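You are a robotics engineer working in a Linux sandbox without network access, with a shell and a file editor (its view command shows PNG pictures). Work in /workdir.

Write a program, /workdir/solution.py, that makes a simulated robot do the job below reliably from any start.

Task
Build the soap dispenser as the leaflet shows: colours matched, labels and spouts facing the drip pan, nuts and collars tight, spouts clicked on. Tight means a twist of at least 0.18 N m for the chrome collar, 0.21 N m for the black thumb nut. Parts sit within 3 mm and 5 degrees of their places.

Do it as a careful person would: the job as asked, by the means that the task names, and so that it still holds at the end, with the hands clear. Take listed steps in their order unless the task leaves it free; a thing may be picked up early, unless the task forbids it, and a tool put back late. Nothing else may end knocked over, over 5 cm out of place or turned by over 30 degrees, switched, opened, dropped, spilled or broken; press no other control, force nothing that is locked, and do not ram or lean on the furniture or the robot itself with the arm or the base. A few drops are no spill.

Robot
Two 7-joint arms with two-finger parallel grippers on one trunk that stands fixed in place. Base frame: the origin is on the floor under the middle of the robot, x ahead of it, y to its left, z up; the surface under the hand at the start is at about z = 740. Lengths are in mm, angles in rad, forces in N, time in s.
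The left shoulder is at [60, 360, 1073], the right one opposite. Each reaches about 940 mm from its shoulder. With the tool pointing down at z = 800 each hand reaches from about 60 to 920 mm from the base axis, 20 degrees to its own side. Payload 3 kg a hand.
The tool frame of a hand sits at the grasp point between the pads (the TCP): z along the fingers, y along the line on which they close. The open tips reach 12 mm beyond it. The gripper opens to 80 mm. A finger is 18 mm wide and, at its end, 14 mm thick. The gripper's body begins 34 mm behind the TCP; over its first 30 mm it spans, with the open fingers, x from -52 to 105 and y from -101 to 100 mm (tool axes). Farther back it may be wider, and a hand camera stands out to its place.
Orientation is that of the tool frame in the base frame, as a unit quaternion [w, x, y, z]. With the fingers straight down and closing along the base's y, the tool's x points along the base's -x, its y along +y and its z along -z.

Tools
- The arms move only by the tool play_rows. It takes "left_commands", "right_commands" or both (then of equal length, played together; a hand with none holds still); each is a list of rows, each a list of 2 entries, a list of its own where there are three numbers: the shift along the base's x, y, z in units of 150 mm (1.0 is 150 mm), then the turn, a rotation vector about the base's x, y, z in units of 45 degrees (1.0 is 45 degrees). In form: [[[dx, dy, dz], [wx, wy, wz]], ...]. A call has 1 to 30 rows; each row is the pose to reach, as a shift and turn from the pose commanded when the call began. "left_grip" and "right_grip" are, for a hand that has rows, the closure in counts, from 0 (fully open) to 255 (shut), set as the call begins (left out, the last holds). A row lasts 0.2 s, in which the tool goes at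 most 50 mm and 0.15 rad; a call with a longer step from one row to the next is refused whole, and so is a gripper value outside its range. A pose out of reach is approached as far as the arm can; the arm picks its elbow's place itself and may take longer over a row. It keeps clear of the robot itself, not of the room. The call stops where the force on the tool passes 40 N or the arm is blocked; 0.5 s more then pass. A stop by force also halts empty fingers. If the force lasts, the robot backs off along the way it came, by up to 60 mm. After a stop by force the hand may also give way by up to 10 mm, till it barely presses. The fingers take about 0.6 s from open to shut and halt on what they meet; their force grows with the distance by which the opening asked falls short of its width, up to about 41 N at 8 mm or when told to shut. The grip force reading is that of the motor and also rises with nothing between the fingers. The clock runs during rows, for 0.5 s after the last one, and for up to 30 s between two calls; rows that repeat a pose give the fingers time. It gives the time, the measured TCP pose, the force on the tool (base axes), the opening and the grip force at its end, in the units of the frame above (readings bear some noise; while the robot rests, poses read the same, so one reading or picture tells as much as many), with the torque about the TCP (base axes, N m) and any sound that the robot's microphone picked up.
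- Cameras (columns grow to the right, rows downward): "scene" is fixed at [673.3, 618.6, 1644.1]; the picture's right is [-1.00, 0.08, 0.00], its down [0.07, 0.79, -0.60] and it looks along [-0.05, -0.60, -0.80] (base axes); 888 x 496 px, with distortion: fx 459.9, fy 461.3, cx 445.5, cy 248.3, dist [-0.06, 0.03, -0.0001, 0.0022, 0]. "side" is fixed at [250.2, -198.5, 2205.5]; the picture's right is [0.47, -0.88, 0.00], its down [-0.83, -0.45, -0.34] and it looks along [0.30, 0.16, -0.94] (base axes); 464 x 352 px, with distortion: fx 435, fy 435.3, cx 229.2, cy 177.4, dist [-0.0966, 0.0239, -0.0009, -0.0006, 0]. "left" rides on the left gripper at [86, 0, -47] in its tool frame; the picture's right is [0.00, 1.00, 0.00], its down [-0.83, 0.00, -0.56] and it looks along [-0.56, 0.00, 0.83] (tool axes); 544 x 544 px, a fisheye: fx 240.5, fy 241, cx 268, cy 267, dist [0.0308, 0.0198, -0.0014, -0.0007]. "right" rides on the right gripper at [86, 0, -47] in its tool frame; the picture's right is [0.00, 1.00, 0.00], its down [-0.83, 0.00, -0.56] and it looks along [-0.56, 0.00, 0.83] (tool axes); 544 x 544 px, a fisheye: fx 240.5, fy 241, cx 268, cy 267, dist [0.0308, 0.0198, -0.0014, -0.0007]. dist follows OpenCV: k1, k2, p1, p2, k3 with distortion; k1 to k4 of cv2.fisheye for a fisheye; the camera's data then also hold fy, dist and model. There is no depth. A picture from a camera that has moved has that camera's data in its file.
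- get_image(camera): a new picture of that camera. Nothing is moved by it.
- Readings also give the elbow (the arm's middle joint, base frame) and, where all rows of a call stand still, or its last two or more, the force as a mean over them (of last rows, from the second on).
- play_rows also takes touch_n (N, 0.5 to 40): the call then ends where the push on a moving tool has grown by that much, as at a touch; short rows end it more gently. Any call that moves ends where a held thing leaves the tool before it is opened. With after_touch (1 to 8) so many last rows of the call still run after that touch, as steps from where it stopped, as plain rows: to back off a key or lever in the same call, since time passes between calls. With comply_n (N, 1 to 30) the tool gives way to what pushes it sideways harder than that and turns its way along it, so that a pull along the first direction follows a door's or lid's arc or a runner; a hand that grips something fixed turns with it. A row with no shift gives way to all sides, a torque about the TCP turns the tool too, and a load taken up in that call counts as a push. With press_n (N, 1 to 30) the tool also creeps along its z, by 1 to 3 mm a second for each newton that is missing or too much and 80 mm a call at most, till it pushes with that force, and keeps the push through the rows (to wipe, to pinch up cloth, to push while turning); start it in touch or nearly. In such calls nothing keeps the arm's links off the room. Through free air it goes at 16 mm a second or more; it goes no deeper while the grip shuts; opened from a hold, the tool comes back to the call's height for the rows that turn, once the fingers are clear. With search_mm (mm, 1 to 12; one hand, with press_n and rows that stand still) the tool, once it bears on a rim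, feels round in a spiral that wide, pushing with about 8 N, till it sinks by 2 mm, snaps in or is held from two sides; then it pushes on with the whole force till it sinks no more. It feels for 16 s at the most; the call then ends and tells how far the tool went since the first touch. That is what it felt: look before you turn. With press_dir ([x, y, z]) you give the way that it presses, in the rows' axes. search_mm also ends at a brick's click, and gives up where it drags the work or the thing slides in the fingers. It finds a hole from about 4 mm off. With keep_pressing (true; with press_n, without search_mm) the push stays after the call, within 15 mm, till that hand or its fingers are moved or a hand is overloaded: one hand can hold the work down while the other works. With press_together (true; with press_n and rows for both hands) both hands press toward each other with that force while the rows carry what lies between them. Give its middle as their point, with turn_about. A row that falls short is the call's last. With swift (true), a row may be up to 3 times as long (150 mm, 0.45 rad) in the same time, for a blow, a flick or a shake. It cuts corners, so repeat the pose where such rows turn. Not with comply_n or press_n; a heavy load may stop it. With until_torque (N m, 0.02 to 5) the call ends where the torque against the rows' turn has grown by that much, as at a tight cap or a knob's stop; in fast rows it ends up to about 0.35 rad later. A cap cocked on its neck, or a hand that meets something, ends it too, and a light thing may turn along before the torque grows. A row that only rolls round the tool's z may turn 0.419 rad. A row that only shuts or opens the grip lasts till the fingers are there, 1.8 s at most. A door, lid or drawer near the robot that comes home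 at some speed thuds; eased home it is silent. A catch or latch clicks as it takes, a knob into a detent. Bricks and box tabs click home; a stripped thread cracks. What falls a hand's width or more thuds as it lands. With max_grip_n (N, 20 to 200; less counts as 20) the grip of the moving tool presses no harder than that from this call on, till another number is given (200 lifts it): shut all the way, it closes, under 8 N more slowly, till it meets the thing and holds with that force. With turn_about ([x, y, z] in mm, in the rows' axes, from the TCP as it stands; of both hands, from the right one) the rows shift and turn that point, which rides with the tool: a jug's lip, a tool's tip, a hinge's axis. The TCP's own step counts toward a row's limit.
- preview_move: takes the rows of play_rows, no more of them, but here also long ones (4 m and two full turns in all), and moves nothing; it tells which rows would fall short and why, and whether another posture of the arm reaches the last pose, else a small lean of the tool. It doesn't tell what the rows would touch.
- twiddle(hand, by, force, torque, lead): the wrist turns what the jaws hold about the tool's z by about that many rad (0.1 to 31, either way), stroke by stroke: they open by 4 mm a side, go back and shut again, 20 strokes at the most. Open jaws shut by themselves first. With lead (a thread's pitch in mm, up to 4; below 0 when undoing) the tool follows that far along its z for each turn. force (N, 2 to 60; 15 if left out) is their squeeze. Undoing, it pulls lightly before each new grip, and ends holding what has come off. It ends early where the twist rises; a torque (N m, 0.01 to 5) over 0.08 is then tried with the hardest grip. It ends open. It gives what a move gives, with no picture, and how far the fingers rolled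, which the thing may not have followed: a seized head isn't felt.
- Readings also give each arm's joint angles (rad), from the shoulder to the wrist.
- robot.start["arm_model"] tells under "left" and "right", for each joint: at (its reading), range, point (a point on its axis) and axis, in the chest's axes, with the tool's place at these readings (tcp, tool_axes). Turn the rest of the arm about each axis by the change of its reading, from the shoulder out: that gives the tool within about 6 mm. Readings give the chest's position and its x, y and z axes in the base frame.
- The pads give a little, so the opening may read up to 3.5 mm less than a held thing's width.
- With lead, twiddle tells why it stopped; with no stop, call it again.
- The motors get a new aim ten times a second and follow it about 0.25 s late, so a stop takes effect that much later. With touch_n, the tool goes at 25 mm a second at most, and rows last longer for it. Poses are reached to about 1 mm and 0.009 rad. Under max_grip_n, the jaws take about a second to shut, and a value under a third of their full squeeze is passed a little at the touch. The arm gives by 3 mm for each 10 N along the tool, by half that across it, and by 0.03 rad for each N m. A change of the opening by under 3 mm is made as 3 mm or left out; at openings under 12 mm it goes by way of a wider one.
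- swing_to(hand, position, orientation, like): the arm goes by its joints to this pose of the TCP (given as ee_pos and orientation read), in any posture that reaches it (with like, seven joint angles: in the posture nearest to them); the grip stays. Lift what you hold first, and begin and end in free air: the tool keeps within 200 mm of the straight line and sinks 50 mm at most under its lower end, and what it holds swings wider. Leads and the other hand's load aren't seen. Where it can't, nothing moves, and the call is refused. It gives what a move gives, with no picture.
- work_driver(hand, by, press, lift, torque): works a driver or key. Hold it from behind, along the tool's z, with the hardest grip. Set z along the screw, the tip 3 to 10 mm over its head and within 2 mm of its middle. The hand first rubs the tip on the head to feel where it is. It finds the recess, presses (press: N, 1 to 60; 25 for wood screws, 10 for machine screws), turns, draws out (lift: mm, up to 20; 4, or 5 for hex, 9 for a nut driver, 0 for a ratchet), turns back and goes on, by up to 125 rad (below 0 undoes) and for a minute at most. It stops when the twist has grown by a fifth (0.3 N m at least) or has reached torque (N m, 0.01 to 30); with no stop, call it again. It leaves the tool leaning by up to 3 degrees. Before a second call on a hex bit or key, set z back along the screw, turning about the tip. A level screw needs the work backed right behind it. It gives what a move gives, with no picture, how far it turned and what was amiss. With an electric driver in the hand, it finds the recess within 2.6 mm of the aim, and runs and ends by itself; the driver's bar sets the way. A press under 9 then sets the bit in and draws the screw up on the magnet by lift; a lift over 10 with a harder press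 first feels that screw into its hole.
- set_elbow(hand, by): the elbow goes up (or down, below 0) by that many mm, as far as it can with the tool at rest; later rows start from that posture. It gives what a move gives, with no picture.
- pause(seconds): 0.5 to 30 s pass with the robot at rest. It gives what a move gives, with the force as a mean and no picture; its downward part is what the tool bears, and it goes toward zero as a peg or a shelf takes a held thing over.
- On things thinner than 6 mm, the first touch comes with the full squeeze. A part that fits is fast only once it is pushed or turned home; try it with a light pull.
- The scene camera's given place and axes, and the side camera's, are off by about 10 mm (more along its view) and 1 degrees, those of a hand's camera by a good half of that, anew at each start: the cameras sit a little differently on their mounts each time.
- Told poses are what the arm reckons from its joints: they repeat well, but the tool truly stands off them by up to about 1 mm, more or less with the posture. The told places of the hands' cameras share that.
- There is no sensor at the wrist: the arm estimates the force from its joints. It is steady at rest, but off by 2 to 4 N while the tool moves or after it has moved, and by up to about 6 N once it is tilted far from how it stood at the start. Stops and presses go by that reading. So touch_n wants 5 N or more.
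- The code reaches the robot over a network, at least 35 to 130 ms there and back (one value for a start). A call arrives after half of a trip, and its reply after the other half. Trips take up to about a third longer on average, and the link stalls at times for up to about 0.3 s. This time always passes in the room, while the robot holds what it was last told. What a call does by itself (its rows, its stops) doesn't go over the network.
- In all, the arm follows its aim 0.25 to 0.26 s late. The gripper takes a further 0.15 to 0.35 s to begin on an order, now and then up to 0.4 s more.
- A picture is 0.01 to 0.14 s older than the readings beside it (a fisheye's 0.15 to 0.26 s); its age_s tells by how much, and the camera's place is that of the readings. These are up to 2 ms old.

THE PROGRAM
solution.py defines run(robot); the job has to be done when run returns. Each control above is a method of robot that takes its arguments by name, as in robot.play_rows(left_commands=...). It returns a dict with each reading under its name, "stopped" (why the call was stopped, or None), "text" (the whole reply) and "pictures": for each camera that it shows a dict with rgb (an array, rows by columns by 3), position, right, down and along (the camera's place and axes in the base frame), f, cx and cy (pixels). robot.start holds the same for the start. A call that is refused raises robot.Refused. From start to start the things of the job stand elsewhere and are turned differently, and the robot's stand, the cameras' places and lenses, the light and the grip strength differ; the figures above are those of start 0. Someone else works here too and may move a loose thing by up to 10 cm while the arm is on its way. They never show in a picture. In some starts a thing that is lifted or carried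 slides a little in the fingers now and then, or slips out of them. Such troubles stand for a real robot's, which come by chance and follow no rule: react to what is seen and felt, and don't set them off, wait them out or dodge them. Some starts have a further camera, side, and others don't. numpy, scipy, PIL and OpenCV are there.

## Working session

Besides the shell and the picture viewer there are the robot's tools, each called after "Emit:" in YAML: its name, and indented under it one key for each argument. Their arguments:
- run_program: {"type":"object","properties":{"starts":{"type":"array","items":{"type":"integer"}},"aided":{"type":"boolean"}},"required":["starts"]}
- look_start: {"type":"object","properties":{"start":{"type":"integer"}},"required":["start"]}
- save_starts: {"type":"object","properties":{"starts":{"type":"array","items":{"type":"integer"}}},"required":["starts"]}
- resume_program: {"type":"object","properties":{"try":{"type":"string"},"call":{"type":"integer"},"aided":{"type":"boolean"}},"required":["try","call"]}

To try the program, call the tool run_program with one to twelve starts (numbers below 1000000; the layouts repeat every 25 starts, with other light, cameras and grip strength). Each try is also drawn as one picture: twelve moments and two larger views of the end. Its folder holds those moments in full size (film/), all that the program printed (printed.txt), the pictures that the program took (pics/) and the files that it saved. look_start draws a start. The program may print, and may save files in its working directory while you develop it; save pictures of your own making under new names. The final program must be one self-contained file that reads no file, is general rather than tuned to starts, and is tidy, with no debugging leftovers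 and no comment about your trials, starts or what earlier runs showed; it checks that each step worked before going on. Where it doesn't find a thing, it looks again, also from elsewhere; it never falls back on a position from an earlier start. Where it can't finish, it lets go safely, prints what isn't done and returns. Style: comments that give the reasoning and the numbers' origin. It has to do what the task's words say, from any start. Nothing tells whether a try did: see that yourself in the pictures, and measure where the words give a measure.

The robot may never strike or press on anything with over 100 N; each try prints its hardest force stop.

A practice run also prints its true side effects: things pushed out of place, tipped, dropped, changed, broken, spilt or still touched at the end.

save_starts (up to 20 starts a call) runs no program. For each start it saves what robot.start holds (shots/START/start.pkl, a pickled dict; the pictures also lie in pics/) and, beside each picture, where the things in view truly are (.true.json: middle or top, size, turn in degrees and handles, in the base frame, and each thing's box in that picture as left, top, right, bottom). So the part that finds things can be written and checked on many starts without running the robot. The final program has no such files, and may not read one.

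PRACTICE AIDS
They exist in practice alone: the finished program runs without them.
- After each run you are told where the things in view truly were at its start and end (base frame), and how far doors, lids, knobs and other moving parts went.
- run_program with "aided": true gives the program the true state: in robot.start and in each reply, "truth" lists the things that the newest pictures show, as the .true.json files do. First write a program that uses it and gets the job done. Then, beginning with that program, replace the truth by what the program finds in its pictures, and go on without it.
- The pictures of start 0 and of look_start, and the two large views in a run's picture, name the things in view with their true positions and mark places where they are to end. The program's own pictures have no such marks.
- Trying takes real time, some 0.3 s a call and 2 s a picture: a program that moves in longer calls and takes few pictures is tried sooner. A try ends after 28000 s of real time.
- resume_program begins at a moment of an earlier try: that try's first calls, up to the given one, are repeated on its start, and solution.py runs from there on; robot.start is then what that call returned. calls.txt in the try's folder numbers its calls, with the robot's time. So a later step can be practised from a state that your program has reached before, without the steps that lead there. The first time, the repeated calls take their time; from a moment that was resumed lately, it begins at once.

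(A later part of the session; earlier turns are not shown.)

```bash
cd /workdir && cat src/60_job.py
```

```text
# --------------------------------------------------------------------------------------------
# The job.
# --------------------------------------------------------------------------------------------

TOUCH = 6.0                  # N: over the 4 N by which the force reading errs in a move


class Job(Scout):
    def steps(self):
        """Give each part its place. Returns the parts in the leaflet's order."""
        w = self.world
        by_side = lambda parts: sorted(parts, key=lambda part: 0 if part.T is None else -part.T[1, 3])
        steps = [(w.pan, w.base, (-70, 0, 0.6)), (w.grid, w.pan, (0, 0, 3.2)),
                 *((tile, w.base, (-35, tile.y, 0)) for tile in w.tiles),
                 *((flask, w.base, (0, flask.y, 0)) for flask in w.flasks), (w.bar, w.base, (0, 0, 90.5)),
                 *((nut, w.base, (0, y, 95.5)) for nut, y in zip(by_side(w.nuts), (POSTS, -POSTS))),
                 *((part, flask, (0, 0, z)) for parts, z in ((by_side(w.pumps), 111), (by_side(w.collars), 99), (w.spouts, 131))
                   for part, flask in zip(parts, w.flasks))]
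        for part, host, offset in steps:
            part.host, part.on_host = host, shift(offset)
        return [part for part, _, _ in steps]

    def build(self):
        world = self.world
        self.begin()
        if self.missing():                 # what stands where isn't known could be knocked over
            self.search_table(self.survey())
        self.find(world.base)
        world.base.placed = True
        order = self.steps()
        # The step that is due is always the first one not done, so what gets knocked out is put back.
        for _ in range(len(order) + 6):
            to_come = [part for part in order if not part.done]
            if to_come:
                self.bring(to_come[0], to_come)
            else:
                self.review(world.base.middle)
                if all(part.done for part in order):
                    return

    def bring(self, part, to_come=(), away=()):
        """Put a part in its place and make it fast, in as many moves as that takes. Given points
        to keep away from, only set it aside."""
        troubles = []
        for _ in range(20):
            try:
                if self.advance(part, to_come, away):
                    return
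            except (Trouble, self.robot.Refused) as trouble:
                print(f"{part.name}: {trouble}")
                self.let_go()
                troubles.append(type(trouble))
                if len(troubles) == 8 or troubles.count(Missing) == 3:
                    break
        raise Trouble(f"the {part.name} could not be put in its place")

    def advance(self, part, to_come, away):
        """Do the next thing that a part needs. Returns whether that was the last for now."""
        if not len(away) and not part.host.placed:               # that has to be put right first
            return True
        self.find(part)
        if not part.inspected and not part.placed and (part.misses or not part.upright):
            self.inspect(part)
        if part.faces is not None and not len(away):
            self.look_for_label(part)
        # A part that only fell into its place may be caught just over it: it is put in anew.
        part.placed = part.placed or (part.fitted and part.sits)
        if part.placed and part.thread and not part.tight:
            self.tighten(part)
        if part.done:
            return True
        if part.placed:                    # a spout that came loose or points askew is put on anew
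            part.placed, part.fitted, part.leeway = False, False, min(part.leeway + 0.5, 4.5)
        if part.kind.name in ("flask", "pump"):                  # these are what gets in the hand's way
            self.make_room(to_come)
        # What leans is set on its foot first, and so is a part whose label is still hidden.
        move = self.next_move(part, len(away) or part.faces is not None or (part.kind.stands and not part.upright), away)
        if not move:
            return False
        try:
            if not self.approach(part, move):
                return False
            self.pick(part, move)
            if move.final:
                self.rake(move.arm, to_come)
                self.fit_in(part, move)
            else:
                self.set_down(move.arm, move.to)
        except (Trouble, self.robot.Refused) as trouble:
            if not isinstance(trouble, Slip):                    # another grip may do better
                part.misses.append(move.start @ move.grasp)
            raise
        return len(away) > 0 or part.done

    # ---- Making room

    def effort(self, part, *without):
        """How awkward it is to take a part where it is; infinite if it can't be done."""
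        return self.planner.take(part, self.world.relief(part, *without))[1].min()

    def make_room(self, to_come):
        """Set aside now what the hand could no longer get at when its turn comes."""
        for k, part in enumerate(to_come[1:], 1):
            if part.T is None and part.last is not None:
                self.review(place(part.last, part.kind.middle))
            if part.T is not None:
                with self.world.supposing({other: other.seat for other in to_come[:k]}):
                    shut_in = np.isinf(self.effort(part))
                if shut_in and np.isfinite(self.effort(part)):
                    self.bring(part, away=[part.middle])

    def next_move(self, part, aside, away):
        """A move for the part; a loose part that lies on it or is in the way is set aside first."""
        for other in self.world.loose(part):
            on_it = other.middle[2] > part.middle[2] and Relief(part.solids).at(other.middle) > 0
            if on_it and self.planner.plan(other, other.seat, True, [part.middle]):
                self.bring(other, away=[part.middle])
                return None
        move = self.planner.plan(part, part.seat, aside, away)
        if move:
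            return move
        gaps = {other: other.solids.distance(part.middle[None])[0] for other in self.world.loose(part)}
        near = [other for other in sorted(gaps, key=gaps.get)[:5] if gaps[other] < 125]
        # First its neighbours, alone or together; then what may take up the room to set it down in.
        for groups in ([[other] for other in near] + [near[:k] for k in range(2, len(near) + 1)],
                       [[other] for other in gaps if other not in near]):
            options = []
            for group in groups:
                with self.world.supposing(dict.fromkeys(group)):
                    if freed := self.planner.plan(part, part.seat, aside, away):
                        options.append((freed.cost + Planner.STAGE * len(group), freed.to, group))
            for _, to, group in sorted(options, key=lambda option: option[0]):
                needed = np.concatenate([place(T, part.kind.skin[::len(part.kind.skin) // 20]) for T in (part.T, to)])
                for other in group:
                    if self.planner.plan(other, other.seat, True, needed):
                        self.bring(other, away=needed)
                        return None
        if move := self.planner.extricate(part, away):
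            return move
        part.ghosts.append(part.middle)
        part.lose()
        raise Trouble("no hand can get at it")

    def rake(self, arm, to_come):
        """With a pump in hand, push out into the open what stands in too tight a nook for a hand."""
        world = self.world
        for part in world.loose() if arm.part in world.pumps else ():
            if part in to_come and part.kind.radius < 45 and np.isinf(self.effort(part, *world.loose())):
                for _ in range(6):
                    push = self.effort(part, *world.loose()) > 7 and self.planner.push(arm, part)
                    if not push:
                        break
                    self.travel(arm, raised(push[0], 35))
                    if self.lower(arm, push[0], 1.5) < 3:
                        arm.line(push[1], 5, touch_n=TOUCH)
                    arm.line(raised(arm.pose, 45), DESCENT, rest=2)
                    if not arm.holding:
                        raise Slip()
                    view = self.look(arm)
                    self.check_hold(arm, view)
                    self.inspect(part, [view])

    # ---- Taking

    def lower(self, arm, T, enough, step=5):
        """Go straight down towards a pose until a touch. Returns how far over it the hand ends. The
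        force reading can err by as much as a touch, so one that comes too early is tried again."""
        for _ in range(5):
            before = arm.pose[2, 3]
            stopped = arm.line(T, step, touch_n=TOUCH)
            short = arm.pose[2, 3] - T[2, 3]
            if arm.part and not arm.holding:
                raise Slip()
            if not stopped and short > 1.5:                      # it bears on something: ease off
                arm.play([raised(arm.pose, short - 0.5)])
            if not stopped or short <= enough or before - arm.pose[2, 3] < 0.8:
                break
        return short

    def approach(self, part, move):
        """Go over the part and look again. Returns whether the planned move still holds."""
        view = self.look(move.arm, raised(move.start @ move.grasp, HOVER), move.opening)
        # One picture tells distance and turn poorly; the earlier ones make up for that.
        T = self.world.refine(part, part.T, [view, *part.views], FLAT, CLOSE_UP)[1]
        if part.kind.fold == 0 and part.upright:                 # a round part keeps the turn it was given
            T = shift(T[:3, 3] - part.T[:3, 3]) @ part.T
        evidence, moved = self.world.evidence(part, T, [view]), part.off(T)
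        if not part.inspected and (evidence < 1.2 * part.kind.seen or moved > 3):
            self.inspect(part)
            return False
        if evidence < part.kind.seen:      # it was seen from close by a moment ago: the fingers hide it
            return True
        move.start, part.T = T @ inverse(part.T) @ move.start, T
        return moved < 3.5

    def pick(self, part, move):
        arm, tool = move.arm, move.start @ move.grasp
        arm.width, rise = move.width, self.planner.rise(part, part.T, self.world.relief(part)) + 10
        arm.line(raised(tool, HOVER - 8))
        blocked = self.lower(arm, tool, 1.5) > 2.5
        if not blocked:
            arm.grip(0, max_grip_n=200)
            if move.rough:                 # the pads square it up, which makes it narrower
                arm.width = min(arm.width, arm.gap + 1)
        if blocked or not arm.holding:
            gap = arm.gap
            arm.grip(move.opening)
            arm.line(raised(arm.pose, HOVER), DESCENT)
            part.ghosts.append(part.middle)
            part.lose()
            raise Trouble("the hand met something on its way down" if blocked else f"the jaws shut to {gap} mm, not {move.width}")
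        # The pads centre the part and square it up; along them it stays as it was seen.
        x, _, z, _, tip, _ = unscrew(inverse(arm.pose) @ tool)
        arm.part, arm.hold, arm.origin = part, screw(np.array([x, 0, z, 0, tip, 0])) @ inverse(move.grasp), move.start
        if part in self.world.spouts and apart(move.start, part.seat)[0] < 5:
            arm.roll(12, 6, -90)           # a twist as it rises by 3 mm undoes its click; a pull could lift the base
        part.last, part.T, part.turned, part.ghosts = part.T, None, 0.0, []
        part.fitted = part.felt = part.tight = False
        arm.line(raised(arm.pose, rise), DESCENT)
        if not arm.holding:
            raise Slip()

    # ---- Putting

    def check_hold(self, arm, view):
        """A part may have slid down or tipped between the pads; held by its round body or neck, a
        spout or a flask may also have swivelled."""
        part, T = arm.part, arm.pose @ arm.hold
        closing = arm.pose[:3, 1]
        axes = np.transpose([unit(np.cross(closing, Z)), closing, unit(np.cross(np.cross(closing, Z), closing))])
        swivel = 12 * (part.kind.name in ("spout", "flask") and arm.width < 30)
        how = [view], (0.7, 0.3, 4, 0.3, 5, 0.5), CLOSE_UP, pose(arm.pose[:3, 3], axes)
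        # One fit follows a slide of some 3 mm; after 16 mm little is left between the pads.
        fits = [self.world.refine_swivelled(part, raised(T, -slide), swivel, *how) for slide in range(0, 17, 4)]
        evidence, seen = max(fits, key=lambda result: result[0] - 0.04 * (result is not fits[0]))
        with self.world.supposing({part: T}):
            if part.off(seen) > 1.5 and evidence > max(self.world.evidence(part, T, [view]) + 0.1, part.kind.seen):
                arm.hold = inverse(arm.pose) @ seen

    def check_host(self, part, view):
        """Whether the place for a part is still about where it was. One picture doesn't tell the
        base's place better than several did; a flask or the pan has play, and is fitted anew."""
        world = self.world
        evidence, T = world.refine_base([view])
        moved = np.linalg.norm(place(T @ inverse(world.base.T), part.seat[:3, 3]) - part.seat[:3, 3])
        if part.host is not world.base:
            sign, T = world.refine(part.host, part.host.T, [view], (1, 1, 0.1, 0.1, 0.1, 1))
            world.move(part.host, T if sign > part.host.kind.seen else part.host.T)
        return evidence > 0.15 and moved < 7

    def release(self, arm):
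        """Open and rise straight. The part is taken to be where the hand held it."""
        part, T = arm.part, arm.pose @ arm.hold
        arm.grip(min(max(arm.width + 12, 13), 80))
        arm.part, part.T, part.views, part.inspected = None, T, [], False
        arm.line(arm.drawn_in(raised(arm.pose, HOVER)), DESCENT, rest=2)

    def set_down(self, arm, T):
        part = arm.part
        rise = self.planner.rise(part, T, self.world.relief()) + 20
        self.check_hold(arm, self.look(arm, raised(T @ inverse(arm.hold), rise)))
        tool = T @ inverse(arm.hold)
        arm.line(raised(tool, rise - 3))
        if abs(T[2, 2]) > 0.99 and not part.kind.stands:         # into a holder
            self.insert(arm, tool)
        else:
            self.lower(arm, raised(tool, -7), 10)
        self.release(arm)
        fallen = part.kind.levelled(part.T)                      # let go of on its edge, it falls onto its nearest side
        part.T = raised(fallen, place(T, part.kind.skin)[:, 2].min() - place(fallen, part.kind.skin)[:, 2].min())

    def insert(self, arm, tool):
        """Lower a part into its place; where it catches on the rim, feel or tap round the spot. It
        is in once it is well under the rim: it may have slid down a few mm in the fingers."""
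        kind = arm.part.kind
        self.lower(arm, raised(tool, kind.entry + 3), 1)
        taps = [(0, 0)] + [(radius, 180 + 60 * k + 30 * ring) for ring, radius in enumerate((1.1, 2.2)) for k in range(6)]
        for radius, towards in taps:
            aim = shift(radius * leaning(90, towards)) @ tool
            if radius:
                arm.play([raised(arm.pose, 3), raised(aim, arm.pose[2, 3] + 3 - aim[2, 3])])
            # A pan or a grid that catches at one end tips in the fingers, which then get within 2 or 4.5 mm.
            over, allowed = self.lower(arm, raised(aim, -7), 9, 3) - 7, {"pan": 1.5, "grid": 3}.get(kind.name, min(kind.entry / 2, 5))
            # Feeling round bears on the rim all the while, so it is only for small parts that go onto the base itself.
            if not radius and allowed <= over < kind.entry + 5 and kind.name in ("tile", "nut"):
                arm.play([raised(arm.pose, 1)])
                arm.part.felt = True
                if arm.feel():
                    allowed = kind.entry - 1
                over = arm.pose[2, 3] - tool[2, 3]
            if over < allowed and arm.holding:
                return True
        return False

    def snap(self, arm, tool):
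        """Put a spout on its stem and push it home. That takes about 12 N, by which the arm gives some 7 mm."""
        arm.heard = ""
        if self.insert(arm, tool):
            home = raised(arm.pose, tool[2, 3] - arm.pose[2, 3])
            for deep in (raised(home, -8), raised(home, -12)):
                if not arm.clicked:
                    arm.play(between(arm.pose, deep, 3) + [deep] + between(deep, home, 6), touch_n=24)
        return arm.clicked

    def fit_in(self, part, move):
        arm, spin = move.arm, inverse(part.seat) @ move.to
        rise = self.planner.rise(part, part.seat, self.world.relief()) + 18
        view = self.look(arm, raised(part.seat @ spin @ inverse(arm.hold), rise))
        self.check_hold(arm, view)
        with self.world.supposing({part: arm.pose @ arm.hold}):                  # it hides what is behind it
            as_known = self.check_host(part, view)
        if as_known or part.retried:
            tool = part.seat @ spin @ inverse(arm.hold)
            arm.line(raised(tool, rise - 4))
            if self.snap(arm, tool) if part in self.world.spouts else self.insert(arm, tool):
                self.release(arm)
                part.fitted, part.tight = True, part in self.world.spouts and arm.clicked
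                return self.verify(part, [self.look(arm)])
            arm.line(raised(tool, rise), DESCENT)
        self.let_go()
        self.measure_hosts(part)
        part.retried = True
        raise Trouble("it does not go in" if as_known else "its place is not as it was seen before")

    def verify(self, part, views):
        """See that a part sits in its place: from over it and, where that leaves a doubt, from all round."""
        world, part.T = self.world, part.seat
        evidence, T = world.refine_swivelled(part, part.seat, 9 * (part in world.spouts), views, SNUG)
        if evidence < part.kind.seen or part.felt or part in (world.pan, world.grid):
            views = self.close_ups(part)
            self.confirm([world.base], views)
            evidence, T = world.refine_swivelled(part, part.seat, 60 * (part in world.spouts), views, SNUG)
            if self.perched(part, views) | self.perched(part.host, views):
                raise Trouble("it is caught on the rim")
        if evidence > 0.8 * part.kind.seen:
            part.T = T
        elif not part.tight:               # a click tells more than a poor picture
            part.lose()
            raise Trouble("it does not sit in its place")
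        if part.kind.label is not None:
            if world.label_shares(part, views)[0, 1] < 0.15:
                views = self.look_at_face(part, part.T)
            bare, weight = world.label_shares(part, views)[0]
            if weight > 0.08 and bare > 0.26 * weight:
                part.lose()
                raise Trouble("its label is not in front")
        part.placed = True

    def let_go(self):
        """After trouble: put back what is still held, and note what is not."""
        for arm in self.arms:
            part = arm.part
            if part and arm.holding:
                try:
                    self.set_down(arm, arm.origin)
                except (Trouble, self.robot.Refused) as trouble:
                    print(f"{part.name}: {trouble}")
            if arm.part:
                self.release(arm)
                part.lose()

    # ---- Screwing

    def stroke(self, arm, thread, most, torque):
        """Shut on a threaded part, turn it by up to so much, and let go. Returns how far the hand
        turned and whether the part held against the torque (N m), or None for no part."""
        start, arm.width = arm.twist(arm.pose), thread.width
        # At this squeeze the pads slip at some 0.6 N m: well over what is asked, and no thread strips.
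        arm.grip(0, max_grip_n=30)
        found = arm.holding
        held = found and bool(arm.roll(most, 20, thread.pitch, until_torque=torque))
        if held:                           # slowly on, till the pads slip
            arm.roll(30, 4, thread.pitch)
        turned = start - arm.twist(arm.pose)
        arm.grip(thread.width + 10)
        return (turned, held) if found else None

    def tighten(self, part):
        """Turn a nut or a collar, stroke by stroke, until it has held against the fingers four times."""
        thread = THREADS[part.kind.name]
        aim = tool_at(place(part.seat, (0, 0, thread.height - thread.sink)))
        arm = max(self.arms, key=lambda arm: arm.posture(aim)[0])
        first = arm.side * np.degrees(arm.last_joint.mean()) + 125
        tool = aim @ turn(Z, arm.twist(aim) - first)
        self.look(arm, arm.drawn_in(raised(tool, HOVER - 15)), thread.width + 12)
        found, held = self.lower(arm, tool, 1.5) < 2.5, 0
        while found and held < 4 and part.turned < thread.turn + 1500:
            at = first - arm.twist(arm.pose)
            if at > 170:
                arm.roll(-at, 23, thread.pitch)
                at = 0
                if apart(arm.pose, tool)[0] > 0.8:
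                    arm.play([tool])
            # The torque reading is rough: on the way down only a high one is heeded, and a stroke
            # that isn't stopped there shows that the stops before it meant nothing.
            torque = 0.35 if part.turned < thread.turn - 100 else thread.twist + 0.04
            if found := self.stroke(arm, thread, 240 - at, torque):
                part.turned += found[0]
                held = held + 1 if found[1] else held * (part.turned > thread.turn)
        # One that binds before its thread is run down is cocked, and is taken off again.
        part.tight = held == 4 and part.turned > 0.8 * thread.turn
        if found and not part.tight:
            for _ in range(2):             # a nut's turns are too many for one call
                by = np.radians(min(part.turned, thread.turn) / 2 + 45)
                self.readings.update(self.robot.twiddle(hand=arm.name, by=-by, lead=-thread.pitch))
            arm.grip(thread.width + 10)
            part.fitted = False
        arm.line(arm.drawn_in(raised(arm.pose, HOVER - 15)), DESCENT)
        if not part.tight:
            part.lose()
            self.measure_hosts(part)
            raise Trouble("it does not run down its thread" if found else "the fingers do not find it on its thread")
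        part.T = part.seat


def run(robot):
    cv2.setNumThreads(1)
    job = Job(robot)
    try:
        job.build()
    except (Trouble, robot.Refused) as trouble:
        print(f"Stopped: {trouble}.")
        job.let_go()
    for arm in job.arms:
        with contextlib.suppress(Trouble, robot.Refused):
            job.park(arm)
    undone = [part.name for part in job.world.parts if not part.done and part is not job.world.leaflet]
    print("Not done: " + ", ".join(undone) + "." if undone else "The dispenser is built.")
```

```bash
cd /workdir && cat src/50_plan.py
```

```text
# --------------------------------------------------------------------------------------------
# Planning: which hand takes a part how, and where it is set down on the way if need be.
# --------------------------------------------------------------------------------------------

HOVER = 65.0                 # over a grasp by this much, the hand's camera has the part in its middle
DESCENT = 20.0               # mm a row: in the 0.25 s that a stop takes, the arm's give then adds under 50 N


def grip(point, below, width, headings, most, spare=(16, 10), cost=0.0, rest=0, fine=90, inward=9, aside=(0,), rolls=(0,)):
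    """A family of grips on a part that rests in the given way.

    The pads meet at the point (in the part's frame) and reach no more than `below` under it. They
    close along y turned by a heading, and the tool leans about that line by up to `most`. The
    jaws open by `spare` more than the width. Only leans up to `fine` may fit the part into place.
    To get a part out of a corner, the pads may also stand aside (mm) or close askew (degrees).
    """
    return types.SimpleNamespace(**locals())


ALONG_X, ALONG_Y = (90, 270), (0, 180)
ACROSS_ARM = (0, 20, 160, 180, 200, 340)
ASKEW = (40, 140, 220, 320)                # a pad then pushes the spout's arm round by some degrees
CORNER = dict(cost=2, fine=-1, aside=(0, -6, 6), rolls=(0, -12, 12))
GRIPS = {
    # The pan's wall is pinched: beside the tile slots there is no room for a finger outside it.
    "pan": [grip((-22, y, 10), 4, 2.5, ALONG_X, 42, (14,), abs(y) / 25) for y in (0, -35, 35)]
           + [grip((0, y, 9), 6, 47, ALONG_X, 42, cost=2, fine=-1) for y in (0, -35, 35)]
           + [grip((0, -93.5, 9.5), 4.5, 2.5, ALONG_Y, 42, (14,), 3, fine=-1)],
    # By its tab, with the finger tips over the rim of the pan that it goes into; or across its width.
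    "grid": [grip((0, 0, 16), 4, 4, ALONG_X, 42, (12,))]
            + [grip((0, y, 5), below, 39, ALONG_X, 42, (12, 8), 2 + abs(y) / 30 + (below < 3), fine=-1)
               for y in (0, -25, 25, -50, 50, -75, 75) for below in (4, 1.5)],
    # By its ends, with the tips clear of the pocket's lip behind its slot. Pinched by its faces, it
    # would lean over between the pads.
    "tile": [grip((-2, 0, 22), 6, 44, ALONG_Y, 42, (12, 8)), grip((0, 0, 6), 6, 44, ALONG_Y, 56, (12, 8), rest=3, fine=-1),
             *(grip((0, 0, z), 1.5, 44, ALONG_Y, 56, (12, 8), 1, rest) for rest in (1, 2) for z in (21, 25))],
    "flask": [grip((0, 0, 102), 9, 24, range(0, 360, 15), 63, (20, 12), 0.5, fine=42),
              grip((0, 0, 79), 8, 48, range(0, 360, 90), 49),
              *(grip((0, 0, z), 9, 48, range(0, 360, 90), 126, cost=1, fine=56) for z in (64, 35)),
              grip((0, 0, 45), 9, 48, range(0, 360, 90), 126, (10,), 2, fine=-1, aside=(-8, 8))],
    # Where it lies at the start, only fingers in its holes can lean far enough to reach it.
    "bar": [grip((0, y, 3), 2.7, 42, ALONG_X, 21, (14, 10), abs(y) / 18) for y in (0, -36, 36)]
           + [grip((0, -36, 2.5), below, 46, ALONG_Y, 28, (12,), 3, fine=-1) for below in (2.1, 5.5)],
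    "nut": [grip((0, 0, 10), 7, 27, (0,), 49, fine=21), grip((0, 0, 10), 7, 27, ALONG_X, 42, rest=1, fine=-1),
            grip((0, 0, 10), 5, 27, (0,), 42, rest=2, fine=-1)],
    "pump": [grip((0, 0, 20), 7.5, 8, (0,), 42, (16,)), grip((0, 0, 24), 7, 8, ALONG_X, 49, (16,), 2, 1)],
    "collar": [grip((0, 0, 11), 6, 34, (0,), 49, fine=21), grip((0, 0, 9), 7, 34, ALONG_X, 49, rest=1, fine=-1),
               grip((0, 0, 7), 6, 34, (0,), 49, rest=2, fine=-1)],
    # One that lies on its side is taken from the tip of its arm to its back, to turn it about that
    # arm, or by its ends, to bring it to where there is room for that.
    "spout": [grip((0, 0, 14), 7, 23.5, ACROSS_ARM, 42, fine=28), grip((0, 0, 14), 7, 23.5, ASKEW, 42, cost=1, fine=-1)]
             + [grip((-22.9, y, 15), below, 69.3, ALONG_X, 49, (10.7,), rest=rest, fine=-1, inward=5.5)
                for rest, y, below in ((1, -4.8, 3.2), (2, 4.8, 3.2), (3, 0, 7))]
             + [grip((0, 0, 11.5), below, 23, ALONG_Y, 21, cost=cost, rest=rest, fine=-1)
                for rest in (1, 2, 3) for below, cost in ((8, 0), (2, 1))]
             + [grip((0, 0, 18), 5, 23.5, ACROSS_ARM + ASKEW, 56, (9,), **CORNER),
                grip((-22.9, 0, 15), 8, 69.3, ALONG_X, 56, (10.7,), inward=5.5, **CORNER),
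                *(grip((x, 0, 17), 4, 7.6, ALONG_Y, 56, (9,), **CORNER) for x in (-30, -48))]}


class Grasps:
    """All ways to hold a kind of part: tool poses in the part's frame, and what goes with each."""

    def __init__(self, kind):
        rows, skin = [], kind.shape.solids.skin(2 if kind.radius < 45 else 3)
        for g in GRIPS[kind.name]:
            rest, shut = kind.rests[g.rest], hand_solids(g.width + 4)
            near = skin[np.linalg.norm(skin - g.point, axis=1) < 120]
            for towards, lean, aside in itertools.product(g.headings, range(-g.most, g.most + 1, 7), g.aside):
                R = turn(Y, lean) @ DOWN
                side = 1 if lean >= 0 else -1
                # From the finger's lowest corner the point lies up and, unless the finger stands
                # on that corner, inward.
                inward = -g.inward * side * np.cos(np.radians(2 * lean))
                to_point = place(R, (-9 * side, 0, 12.25)) + g.below * Z + (inward + aside) * X
                if abs(lean) > 90:
                    to_point = 3 * R[:3, 2] + aside * X
                at_point = inverse(rest) @ shift(place(rest, g.point)) @ turn(Z, towards)
                local = place(inverse(at_point @ shift(-to_point) @ R), near)
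                if shut.only(slice(0, 4)).distance(local).min() > 0.2 and shut.only(slice(4, 8)).distance(local).min() > 2.5:
                    rows += [(at_point @ turn(X, roll) @ shift(-to_point) @ R, g.width, g.width + spare,
                              g.cost + (spare != g.spare[0]) + abs(aside) / 4 + abs(roll) / 5, abs(lean) <= g.fine)
                             for spare, roll in itertools.product(g.spare, g.rolls)]
        self.T, self.width, self.opening, self.cost, self.fine = map(np.array, zip(*rows))
        n = kind.fold or 24
        self.spins = np.array([turn(Z, 360 * k / n) for k in range(n)])


class RoughGrasps:
    """Ways to hold a part just as it lies: the finger tips anywhere beside it, at any yaw and lean."""

    def __init__(self, part, relief):
        skin = place(part.T, np.random.default_rng(0).permutation(part.kind.skin)[:900])
        corners, rows = np.array([(x, y, 12.25) for x in (-9, 9) for y in (-19, -5, 5, 19)]), []
        for yaw, lean, roll in itertools.product(range(0, 180, 15), range(-56, 57, 14), range(-24, 25, 12)):
            R = turn(Z, yaw) @ turn(X, roll) @ turn(Y, lean) @ DOWN
            # In the tool's axes: its places with the fingers' lowest edge 1 mm over points of the skin.
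            at = (skin[:60] + Z) @ R[:3, :3] - (-9 * np.sign(lean), 0, 12.25)
            x, y, z = (skin @ R[:3, :3] - at[:, None]).transpose(2, 0, 1)
            # The part's width within the pads' middle, within their edge, and some way beyond that.
            zones = [(np.abs(x) < half) & (z > back) & (z < tip) for half, back, tip in ((6, -5, 10), (9, -7, 12.25), (13, -36, 16))]
            low, high = np.where(zones, y, 1e3).min(2), np.where(zones, y, -1e3).max(2)
            inner, width, outer = high - low
            # Sides that part by under 6 mm over those 7 mm are within 23 degrees of the pads.
            for k in np.flatnonzero((inner > 2) & (outer - inner < 6) & (width < 68) & ~((z < -30) & (np.abs(x) < 26)).any(1)):
                T = R @ shift(at[k] + Y * (low + high)[1, k] / 2)
                tips = place(T, corners + np.sign(corners) * Y * width[k] / 2)
                if (tips[:, 2] > relief.at(tips, 2)).all():
                    cost = np.linalg.norm(np.cross(part.middle - T[:3, 3], R[:3, 1])) / 15 + (outer - inner)[k] / 2
                    rows += [(inverse(part.T) @ T @ turn(Z, spin), width[k], cost) for spin in (0, 180)]
        self.T, self.width, self.cost = map(np.array, zip(*rows or [(np.eye(4), 0, np.inf)]))
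        self.opening = self.width + 10


class Planner:
    STAGE = 6.0              # a setting down costs as much as leaning the tool by 60 degrees more

    def __init__(self, world, arms):
        self.world, self.arms, self.grasps = world, arms, {}
        hand = hand_solids(0)
        parts = [hand.only([k]).skin(spacing) for k, spacing in enumerate((4.6, 7, 4.6, 7, 11.5, 11.5, 23, 11.5))]
        self.points = np.concatenate(parts)
        self.fingers = sum(len(p) for p in parts[:4])
        # As the jaws open, a finger's inner face marks where it was and its outer face where it gets to.
        y = self.points[:, 1]
        self.side = np.concatenate([np.full(len(p), s) for p, s in zip(parts, (1, 1, -1, -1, 0, 0, 0, 0))])
        self.outer = np.clip(np.abs(y) / 14.5, 0, 1)
        self.ball = np.array([leaning(a, b) for a in range(0, 91, 18) for b in range(0, 360, 360 // (1 + a // 5))])

    def hand_points(self, arm, tools, width, opening):
        """Points on the hand, the wrist and the forearm's end for each tool pose; the fingers' come first."""
        local = np.repeat(self.points[None], len(tools), 0)
        width, opening = np.reshape(width, (-1, 1)), np.reshape(opening, (-1, 1))
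        local[..., 1] += self.side * (width + self.outer * (opening - width)) / 2
        wrist = arm.posture(tools)[2][:, None]
        forearm = wrist + 120 * unit(arm.shoulder - wrist)
        return np.concatenate([local @ tools[:, :3, :3].transpose(0, 2, 1) + tools[:, None, :3, 3],
                               wrist + 72 * self.ball, forearm + 62 * self.ball], 1)

    def cost(self, arm, tools, width, opening, rise, relief):
        """How awkward it is to bring the hand straight down to each tool pose; infinite if it can't be done."""
        cost = np.full(len(tools), np.inf)
        k = np.flatnonzero(arm.reaches(tools) & arm.reaches(raised(tools, rise)) & (tools[:, 2, 2] < -0.45))
        for k in np.array_split(k, len(k) // 200 + 1):
            points = self.hand_points(arm, tools[k], *(np.broadcast_to(w, len(tools))[k] for w in (width, opening)))
            fingers, body = points[:, :self.fingers], points[:, self.fingers:]
            clear = [(p[..., 2] - relief.at(p, margin)).min(1, initial=1e3) > over
                     for p, margin, over in ((fingers, 2, 0.1), (body, 4, 3), (fingers, 6, 0.1), (body, 12, 8))]
            length, degrees, _ = arm.posture(tools[k])
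            awkward = (np.degrees(np.arccos(np.clip(-tools[k, 2, 2], -1, 1))) / 10 + 1.5 * ~clear[2] + 1.0 * ~clear[3]
                       + np.maximum(1 - length / 15, 0) + np.maximum(1.5 - degrees / 20, 0) + np.abs(arm.twist(tools[k])) / 300)
            cost[k] = np.where(clear[0] & clear[1], awkward, np.inf)
        return cost

    def ways(self, grasps, poses, rise, relief, wanted=True, letting_go=False):
        """For a part at any of the poses (pose, grasp, 4, 4): the least cost by arm and grasp, and
        the pose that has it."""
        poses = np.broadcast_to(poses, (len(poses), len(grasps.T), 4, 4))
        opening = np.minimum(grasps.opening, grasps.width + 12) if letting_go else grasps.opening
        cost = np.full((len(self.arms), *poses.shape[:2]), np.inf)
        for a, arm in enumerate(self.arms):
            g = np.flatnonzero(np.broadcast_to(wanted, (len(self.arms), len(grasps.T)))[a])
            if len(g):
                tools = (poses[:, g] @ grasps.T[g]).reshape(-1, 4, 4)
                widths = (np.tile(w[g], len(poses)) for w in (grasps.width, opening))
                cost[a][:, g] = self.cost(arm, tools, *widths, rise, relief).reshape(len(poses), -1)
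        return cost.min(1) + grasps.cost, poses[cost.argmin(1), np.arange(len(grasps.T))]

    @staticmethod
    def rise(part, T, relief):
        """How far a part has to come up from this pose to be free of what is round it."""
        skin = place(T, part.kind.skin)
        return max((relief.at(skin, 4) - skin[:, 2]).max(), 5)

    def spots(self, part, rest, relief, away):
        """Free places on the mat for a part that rests so, where both hands get at it best, each
        with a cost for being cramped or near the points in `away`. What can't stand goes into a holder."""
        if rest[2, 2] > 0.9 and not part.kind.stands:
            return [(T @ turn(Z, yaw), 0) for T in self.world.holders(part) for yaw in (0, 180)
                    if not len(away) or np.linalg.norm(place(T, part.kind.middle) - part.middle) > 25]
        mat = self.world.mat.T
        room = Relief(Solids(), distance_to(np.abs(relief.z - mat[2, 3]) > 0.5))
        centres = place(mat, np.stack(np.meshgrid(np.arange(-145, 60, 8.0), np.arange(-370, 371, 16.0), [0.0]), -1).reshape(-1, 3))
        # The hand's body reaches about 100 mm to each side of what it takes.
        near = np.maximum(150 - np.linalg.norm(centres[:, None, :2] - np.reshape(away, (-1, 3))[:, :2], axis=2).min(1, initial=150), 0)
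        farther_arm = np.max([np.linalg.norm((centres - arm.shoulder)[:, :2], axis=1) for arm in self.arms], axis=0)
        rest = shift(-place(rest, part.kind.middle) * [1, 1, 0]) @ rest
        outline = place(rest, part.kind.skin[::len(part.kind.skin) // 120 + 1])
        yaws = np.arange(0, 360 if rest[2, 2] ** 2 < 0.99 else 360 / part.kind.fold if part.kind.fold else 1, 30)
        found = []
        for yaw in yaws + heading(mat[:3, 0]):
            free = room.at(centres[:, None] + place(turn(Z, yaw), outline)).min(1)
            merit = np.where(free > 5 + part.kind.radius / 25, 3 * np.minimum(free, 30) - np.maximum(farther_arm, 740) - 10 * near, -np.inf)
            for _ in range(3 if len(yaws) > 6 else 6):
                k = merit.argmax()
                if merit[k] > -np.inf:
                    found.append((shift(centres[k]) @ turn(Z, yaw) @ rest, max(1.5 - free[k] / 14, 0) + near[k] / 10))
                merit[np.linalg.norm(centres - centres[k], axis=1) < 70] = -np.inf
        return found

    @staticmethod
    def tipped(kind, grasps, T, degrees):
        """The part at a pose, tipped about each grasp's closing line and standing on its edge. To lay
        it down, that line is also made level, or the lower finger would reach the mat first."""
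        R, closing = np.zeros((len(grasps.T), 4, 4)) + np.eye(4), grasps.T[:, :3, 1]
        levelling = np.cross(T[2, :3], closing) * (closing @ T[2, :3])[:, None] * (abs(T[2, 2]) < 0.5)
        R[:, :3, :3] = (Rotation.from_rotvec(levelling) * Rotation.from_rotvec(closing * np.radians(degrees))).as_matrix()
        poses = T @ shift(kind.middle) @ R @ shift(-kind.middle)
        skin = kind.skin[::len(kind.skin) // 300 + 1]
        poses[:, 2, 3] = place(T, skin)[:, 2].min() - (poses[:, 2, :3] @ skin.T).min(1)
        return poses

    def take(self, part, relief, rough=False):
        """The grasps of a part's kind, and their costs and the part's pose for taking it where it is."""
        if part.kind not in self.grasps:
            self.grasps[part.kind] = Grasps(part.kind)
        grasps, rise = RoughGrasps(part, relief) if rough else self.grasps[part.kind], max(self.rise(part, part.T, relief) + 20, HOVER)
        # A round part that lies is given the turn about its axis that its grips were made for.
        T = part.T if part.kind.fold else part.T @ turn(Z, heading(part.T[2]) - 90)
        cost, start = self.ways(grasps, part.T[None, None] if rough else (T @ grasps.spins)[:, None], rise, relief)
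        for tool in part.misses:
            cost += 4 * (np.abs(start @ grasps.T - tool)[..., :3, :3].max((-1, -2)) < 0.3)
        return grasps, cost, start

    def cheapest(self, grasps, cost, start, to, final):
        """The move with the least cost of those given by arm and grasp, or None."""
        a, g = np.unravel_index(cost.argmin(), cost.shape)
        if np.isinf(cost[a, g]):
            return None
        return types.SimpleNamespace(arm=self.arms[a], start=start[a, g], to=to[a, g], final=final[a, g], cost=cost[a, g], grasp=grasps.T[g],
                                     width=grasps.width[g], opening=grasps.opening[g], rough=isinstance(grasps, RoughGrasps))

    def plan(self, part, goal, aside=False, away=()):
        """The next move that brings a part towards its goal, or None. With `aside`, it is to be
        set down on the mat in any case."""
        kind, relief = part.kind, self.world.relief(part)
        grasps, take, start = self.take(part, relief)
        if not np.isfinite(take).any():
            return None
        fit_in, to = self.ways(grasps, (goal @ grasps.spins)[:, None], self.rise(part, goal, relief) + 20, relief, grasps.fine, True)
        set_down, down_at = np.full(take.shape, np.inf), to.copy()
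        direct = np.inf if aside else fit_in
        # Costs are worked out backwards from the goal: by way of one place on the mat, and failing
        # that by way of more. A part let go of on its edge, tipped by up to 24 degrees, falls onto its foot.
        upright, plain = kind.rests[:1], grasps.cost < 2
        now = kind.nearest_rest(part.T)
        lying = [now] + [rest for rest in kind.unheld if rest[2, 2] < 0.75 and not np.allclose(rest, now)]
        further = [(lying, plain), ([now], False)] if part.T[2, 2] < -0.75 else [(lying if part.T[2, 2] < 0.75 else upright, False)]
        for rests, more in ((upright, False), (upright, plain), *further):
            if (take + direct).min() < self.STAGE + 2 or np.isfinite(take + set_down).any():
                break
            onward = np.minimum(fit_in, set_down)
            stages = [(crowded + self.STAGE + (self.ways(grasps, (T @ grasps.spins)[:, None], HOVER, relief, np.isfinite(onward))[0]
                                               + onward).min(), T) for rest in rests for T, crowded in self.spots(part, rest, relief, away)]
            for value, T in sorted(stages, key=lambda stage: stage[0])[:30]:
                turned_over = part.T[2, :3] @ T[2, :3] < 0.75 and kind.fold or part.T[2, 2] < 0.75 <= T[2, 2]
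                for tip in (0, -12, 12, -24, 24) if turned_over and (kind.stands or T[2, 2] < 0.75) else (0,):
                    if np.isfinite(value):
                        poses = np.array([self.tipped(kind, grasps, S, tip) for S in T @ grasps.spins])
                        cost, at = self.ways(grasps, poses, HOVER, relief, np.isfinite(take) | more, True)
                        cost += value + abs(tip) / 8
                        better = cost < set_down
                        set_down[better], down_at[better] = cost[better], at[better]
        final = direct <= set_down
        return self.cheapest(grasps, take + np.minimum(direct, set_down), start, np.where(final[..., None, None], to, down_at), final)

    def extricate(self, part, away):
        """A move that only gets a part out of a tight spot and into the open, leaning as it does. Or None."""
        relief = self.world.relief(part)
        grasps, take, start = self.take(part, relief, rough=True)
        spots = sorted(self.spots(part, part.kind.resting(pose(axes=part.T[:3, :3])), relief, [part.middle, *away]), key=lambda spot: spot[1])
        if not spots:
            return None
        # A finger may reach under the part's lowest point; it is then let go of from a little higher.
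        poses = np.array([raised(T, up) for T, _ in spots[:12] for up in (0, 8, 16)])[:, None]
        set_down, to = self.ways(grasps, poses, HOVER, relief, take < np.sort(take, None)[:100][-1] + 0.01, True)
        return self.cheapest(grasps, take + set_down, start, to, np.zeros(take.shape, bool))

    def push(self, arm, part):
        """Tool poses to begin and end a push on a small part with the tube of the pump in hand,
        which reaches where the hand's body has no room. Or None. It goes towards the nearest place
        that is 70 mm from all that is tall, and no farther from the robot than the base."""
        world, pump, skin = self.world, arm.part.kind.skin, place(part.T, part.kind.skin)
        with_it, without, floor = world.relief(), world.relief(part), skin[:, 2].min()
        cramped = distance_to(without.z > floor + 45) < 70
        cramped[int(world.base.T[0, 3]) - Relief.LOW[0]:] = True
        to_go = Relief(Solids(), distance_to(~cramped))
        foot = skin[skin[:, 2] < floor + 8]
        # The tube's end stays 5 mm over the ground: pushed that low, the part slides and doesn't tip.
        centre = np.r_[foot[:, :2].mean(0), floor + 5 - pump[:, 2].min()]
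        clear = lambda points, relief, margin=2: (points[..., 2] > relief.at(points, margin)).all()
        pushes = []
        for way in (leaning(90, towards) for towards in range(0, 360, 6)):
            start, steps = centre - 17.5 * way, np.linspace(0, 32, 9)[:, None, None] * way
            if clear(pump + start, with_it) and clear(pump + start + steps, without) and clear(foot + 2 * Z + steps, without, -1):
                pushes.append((to_go.at(centre + 30 * way), start, start + 35 * way))
        holds = np.array([turn(Z, spin) @ inverse(arm.hold) for spin in range(0, 360, 15)])
        for _, *ends in sorted(pushes, key=lambda push: push[0]):
            cost = sum(self.cost(arm, shift(end) @ holds, arm.width, arm.width, 45, with_it) for end in ends)
            if np.isfinite(cost).any():
                return [shift(end) @ holds[cost.argmin()] for end in ends]
        return None

    def crossing(self, arm, B, load, lowest, lane=np.inf):
        """The way to over a tool pose at the lowest height that clears everything by 15 mm: its rows,
        poses every 14 mm from its beginning on, and how high each of these would have to be at least."""
        relief, tops = self.world.relief(), [raised(T, max(lowest - T[2, 3], 0)) for T in (arm.pose, B)]
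        for _ in range(6):
            tops = [arm.drawn_in(T) for T in tops]
            rows = arm.sweep(*tops, lane)
            fine = np.array(tops[:1] + [T for a, b in zip(tops[:1] + rows, rows) for T in between(a, b, 14, 4)])
            points = np.concatenate([self.hand_points(arm, fine, arm.gap, arm.gap if len(load) else 80),
                                     load @ fine[:, :3, :3].transpose(0, 2, 1) + fine[:, None, :3, 3]], 1)
            need = fine[:, 2, 3] + (relief.at(points, 15) + 15 - points[..., 2]).max(1)
            if (need < fine[:, 2, 3] + 1).all():
                break
            tops = [raised(T, max(need[need > fine[:, 2, 3]].max() - T[2, 3], 0)) for T in tops]
        return rows, fine, np.maximum(need, lowest)

    def carry(self, arm, B, load, lowest, lane):
        """Poses along a way for a load, and how much harm a drop would do on it. The load rises only
        where it has to, by a slope that ends a good row early."""
        _, fine, need = self.crossing(arm, B, load, lowest, lane)
        k = np.arange(len(fine))
        need = np.max([(need - 14 * np.maximum(np.abs(k[:, None] - k) - 4, 0)).max(1), arm.pose[2, 3] - 14 * k, B[2, 3] - 14 * k[::-1]], axis=0)
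        fine = np.array([arm.drawn_in(raised(T, min(z - T[2, 3], 0))) for T, z in zip(fine, need)])
        # What drops topples by half its height and bounces by some third of its fall. It is past
        # fetching off the table's front edge, and mostly so behind the base.
        x, _, z = (load @ fine[:, :3, :3].transpose(0, 2, 1) + fine[:, None, :3, 3]).transpose(2, 0, 1)
        fall, x = z.min(1) - TABLE, x.mean(1) - self.world.mat.T[0, 3]
        scatter = 20 + np.ptp(z, axis=1) / 2 + fall / 3
        harm = sum(1 / (1 + np.exp(3 * room / scatter)) for room in (x + 194, 65 - x)) + fall / 400
        to_spare = arm.posture(fine)[1]
        strained = to_spare.min() < min(to_spare[0], to_spare[-1], 18) - 3
        return harm.mean() + len(fine) / 1000 + (strained and lane < np.inf), fine

    def route(self, arm, B, load=np.zeros((0, 3)), lowest=0.0):
        """Rows to a tool pose: straight up, across, and straight down. A load (points in the
        tool's frame) is carried low and over the open front of the mat as far as that can be done."""
        if len(load):
            lanes = self.world.mat.T[0, 3] - np.array([-np.inf, 30, 70, 110])
            fine = min((self.carry(arm, B, load, lowest, lane) for lane in lanes), key=lambda way: way[0])[1]
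            across = arm.pace(fine)
        else:
            across, fine, _ = self.crossing(arm, B, load, lowest)
        # A row is repeated at each corner, or the arm would cut it.
        up = between(arm.pose, fine[0]) + [fine[0]] if apart(arm.pose, fine[0])[0] > 2 else []
        down = [fine[-1]] + between(fine[-1], B, DESCENT) if apart(B, fine[-1])[0] > 0.01 else []
        return up + across + down
```

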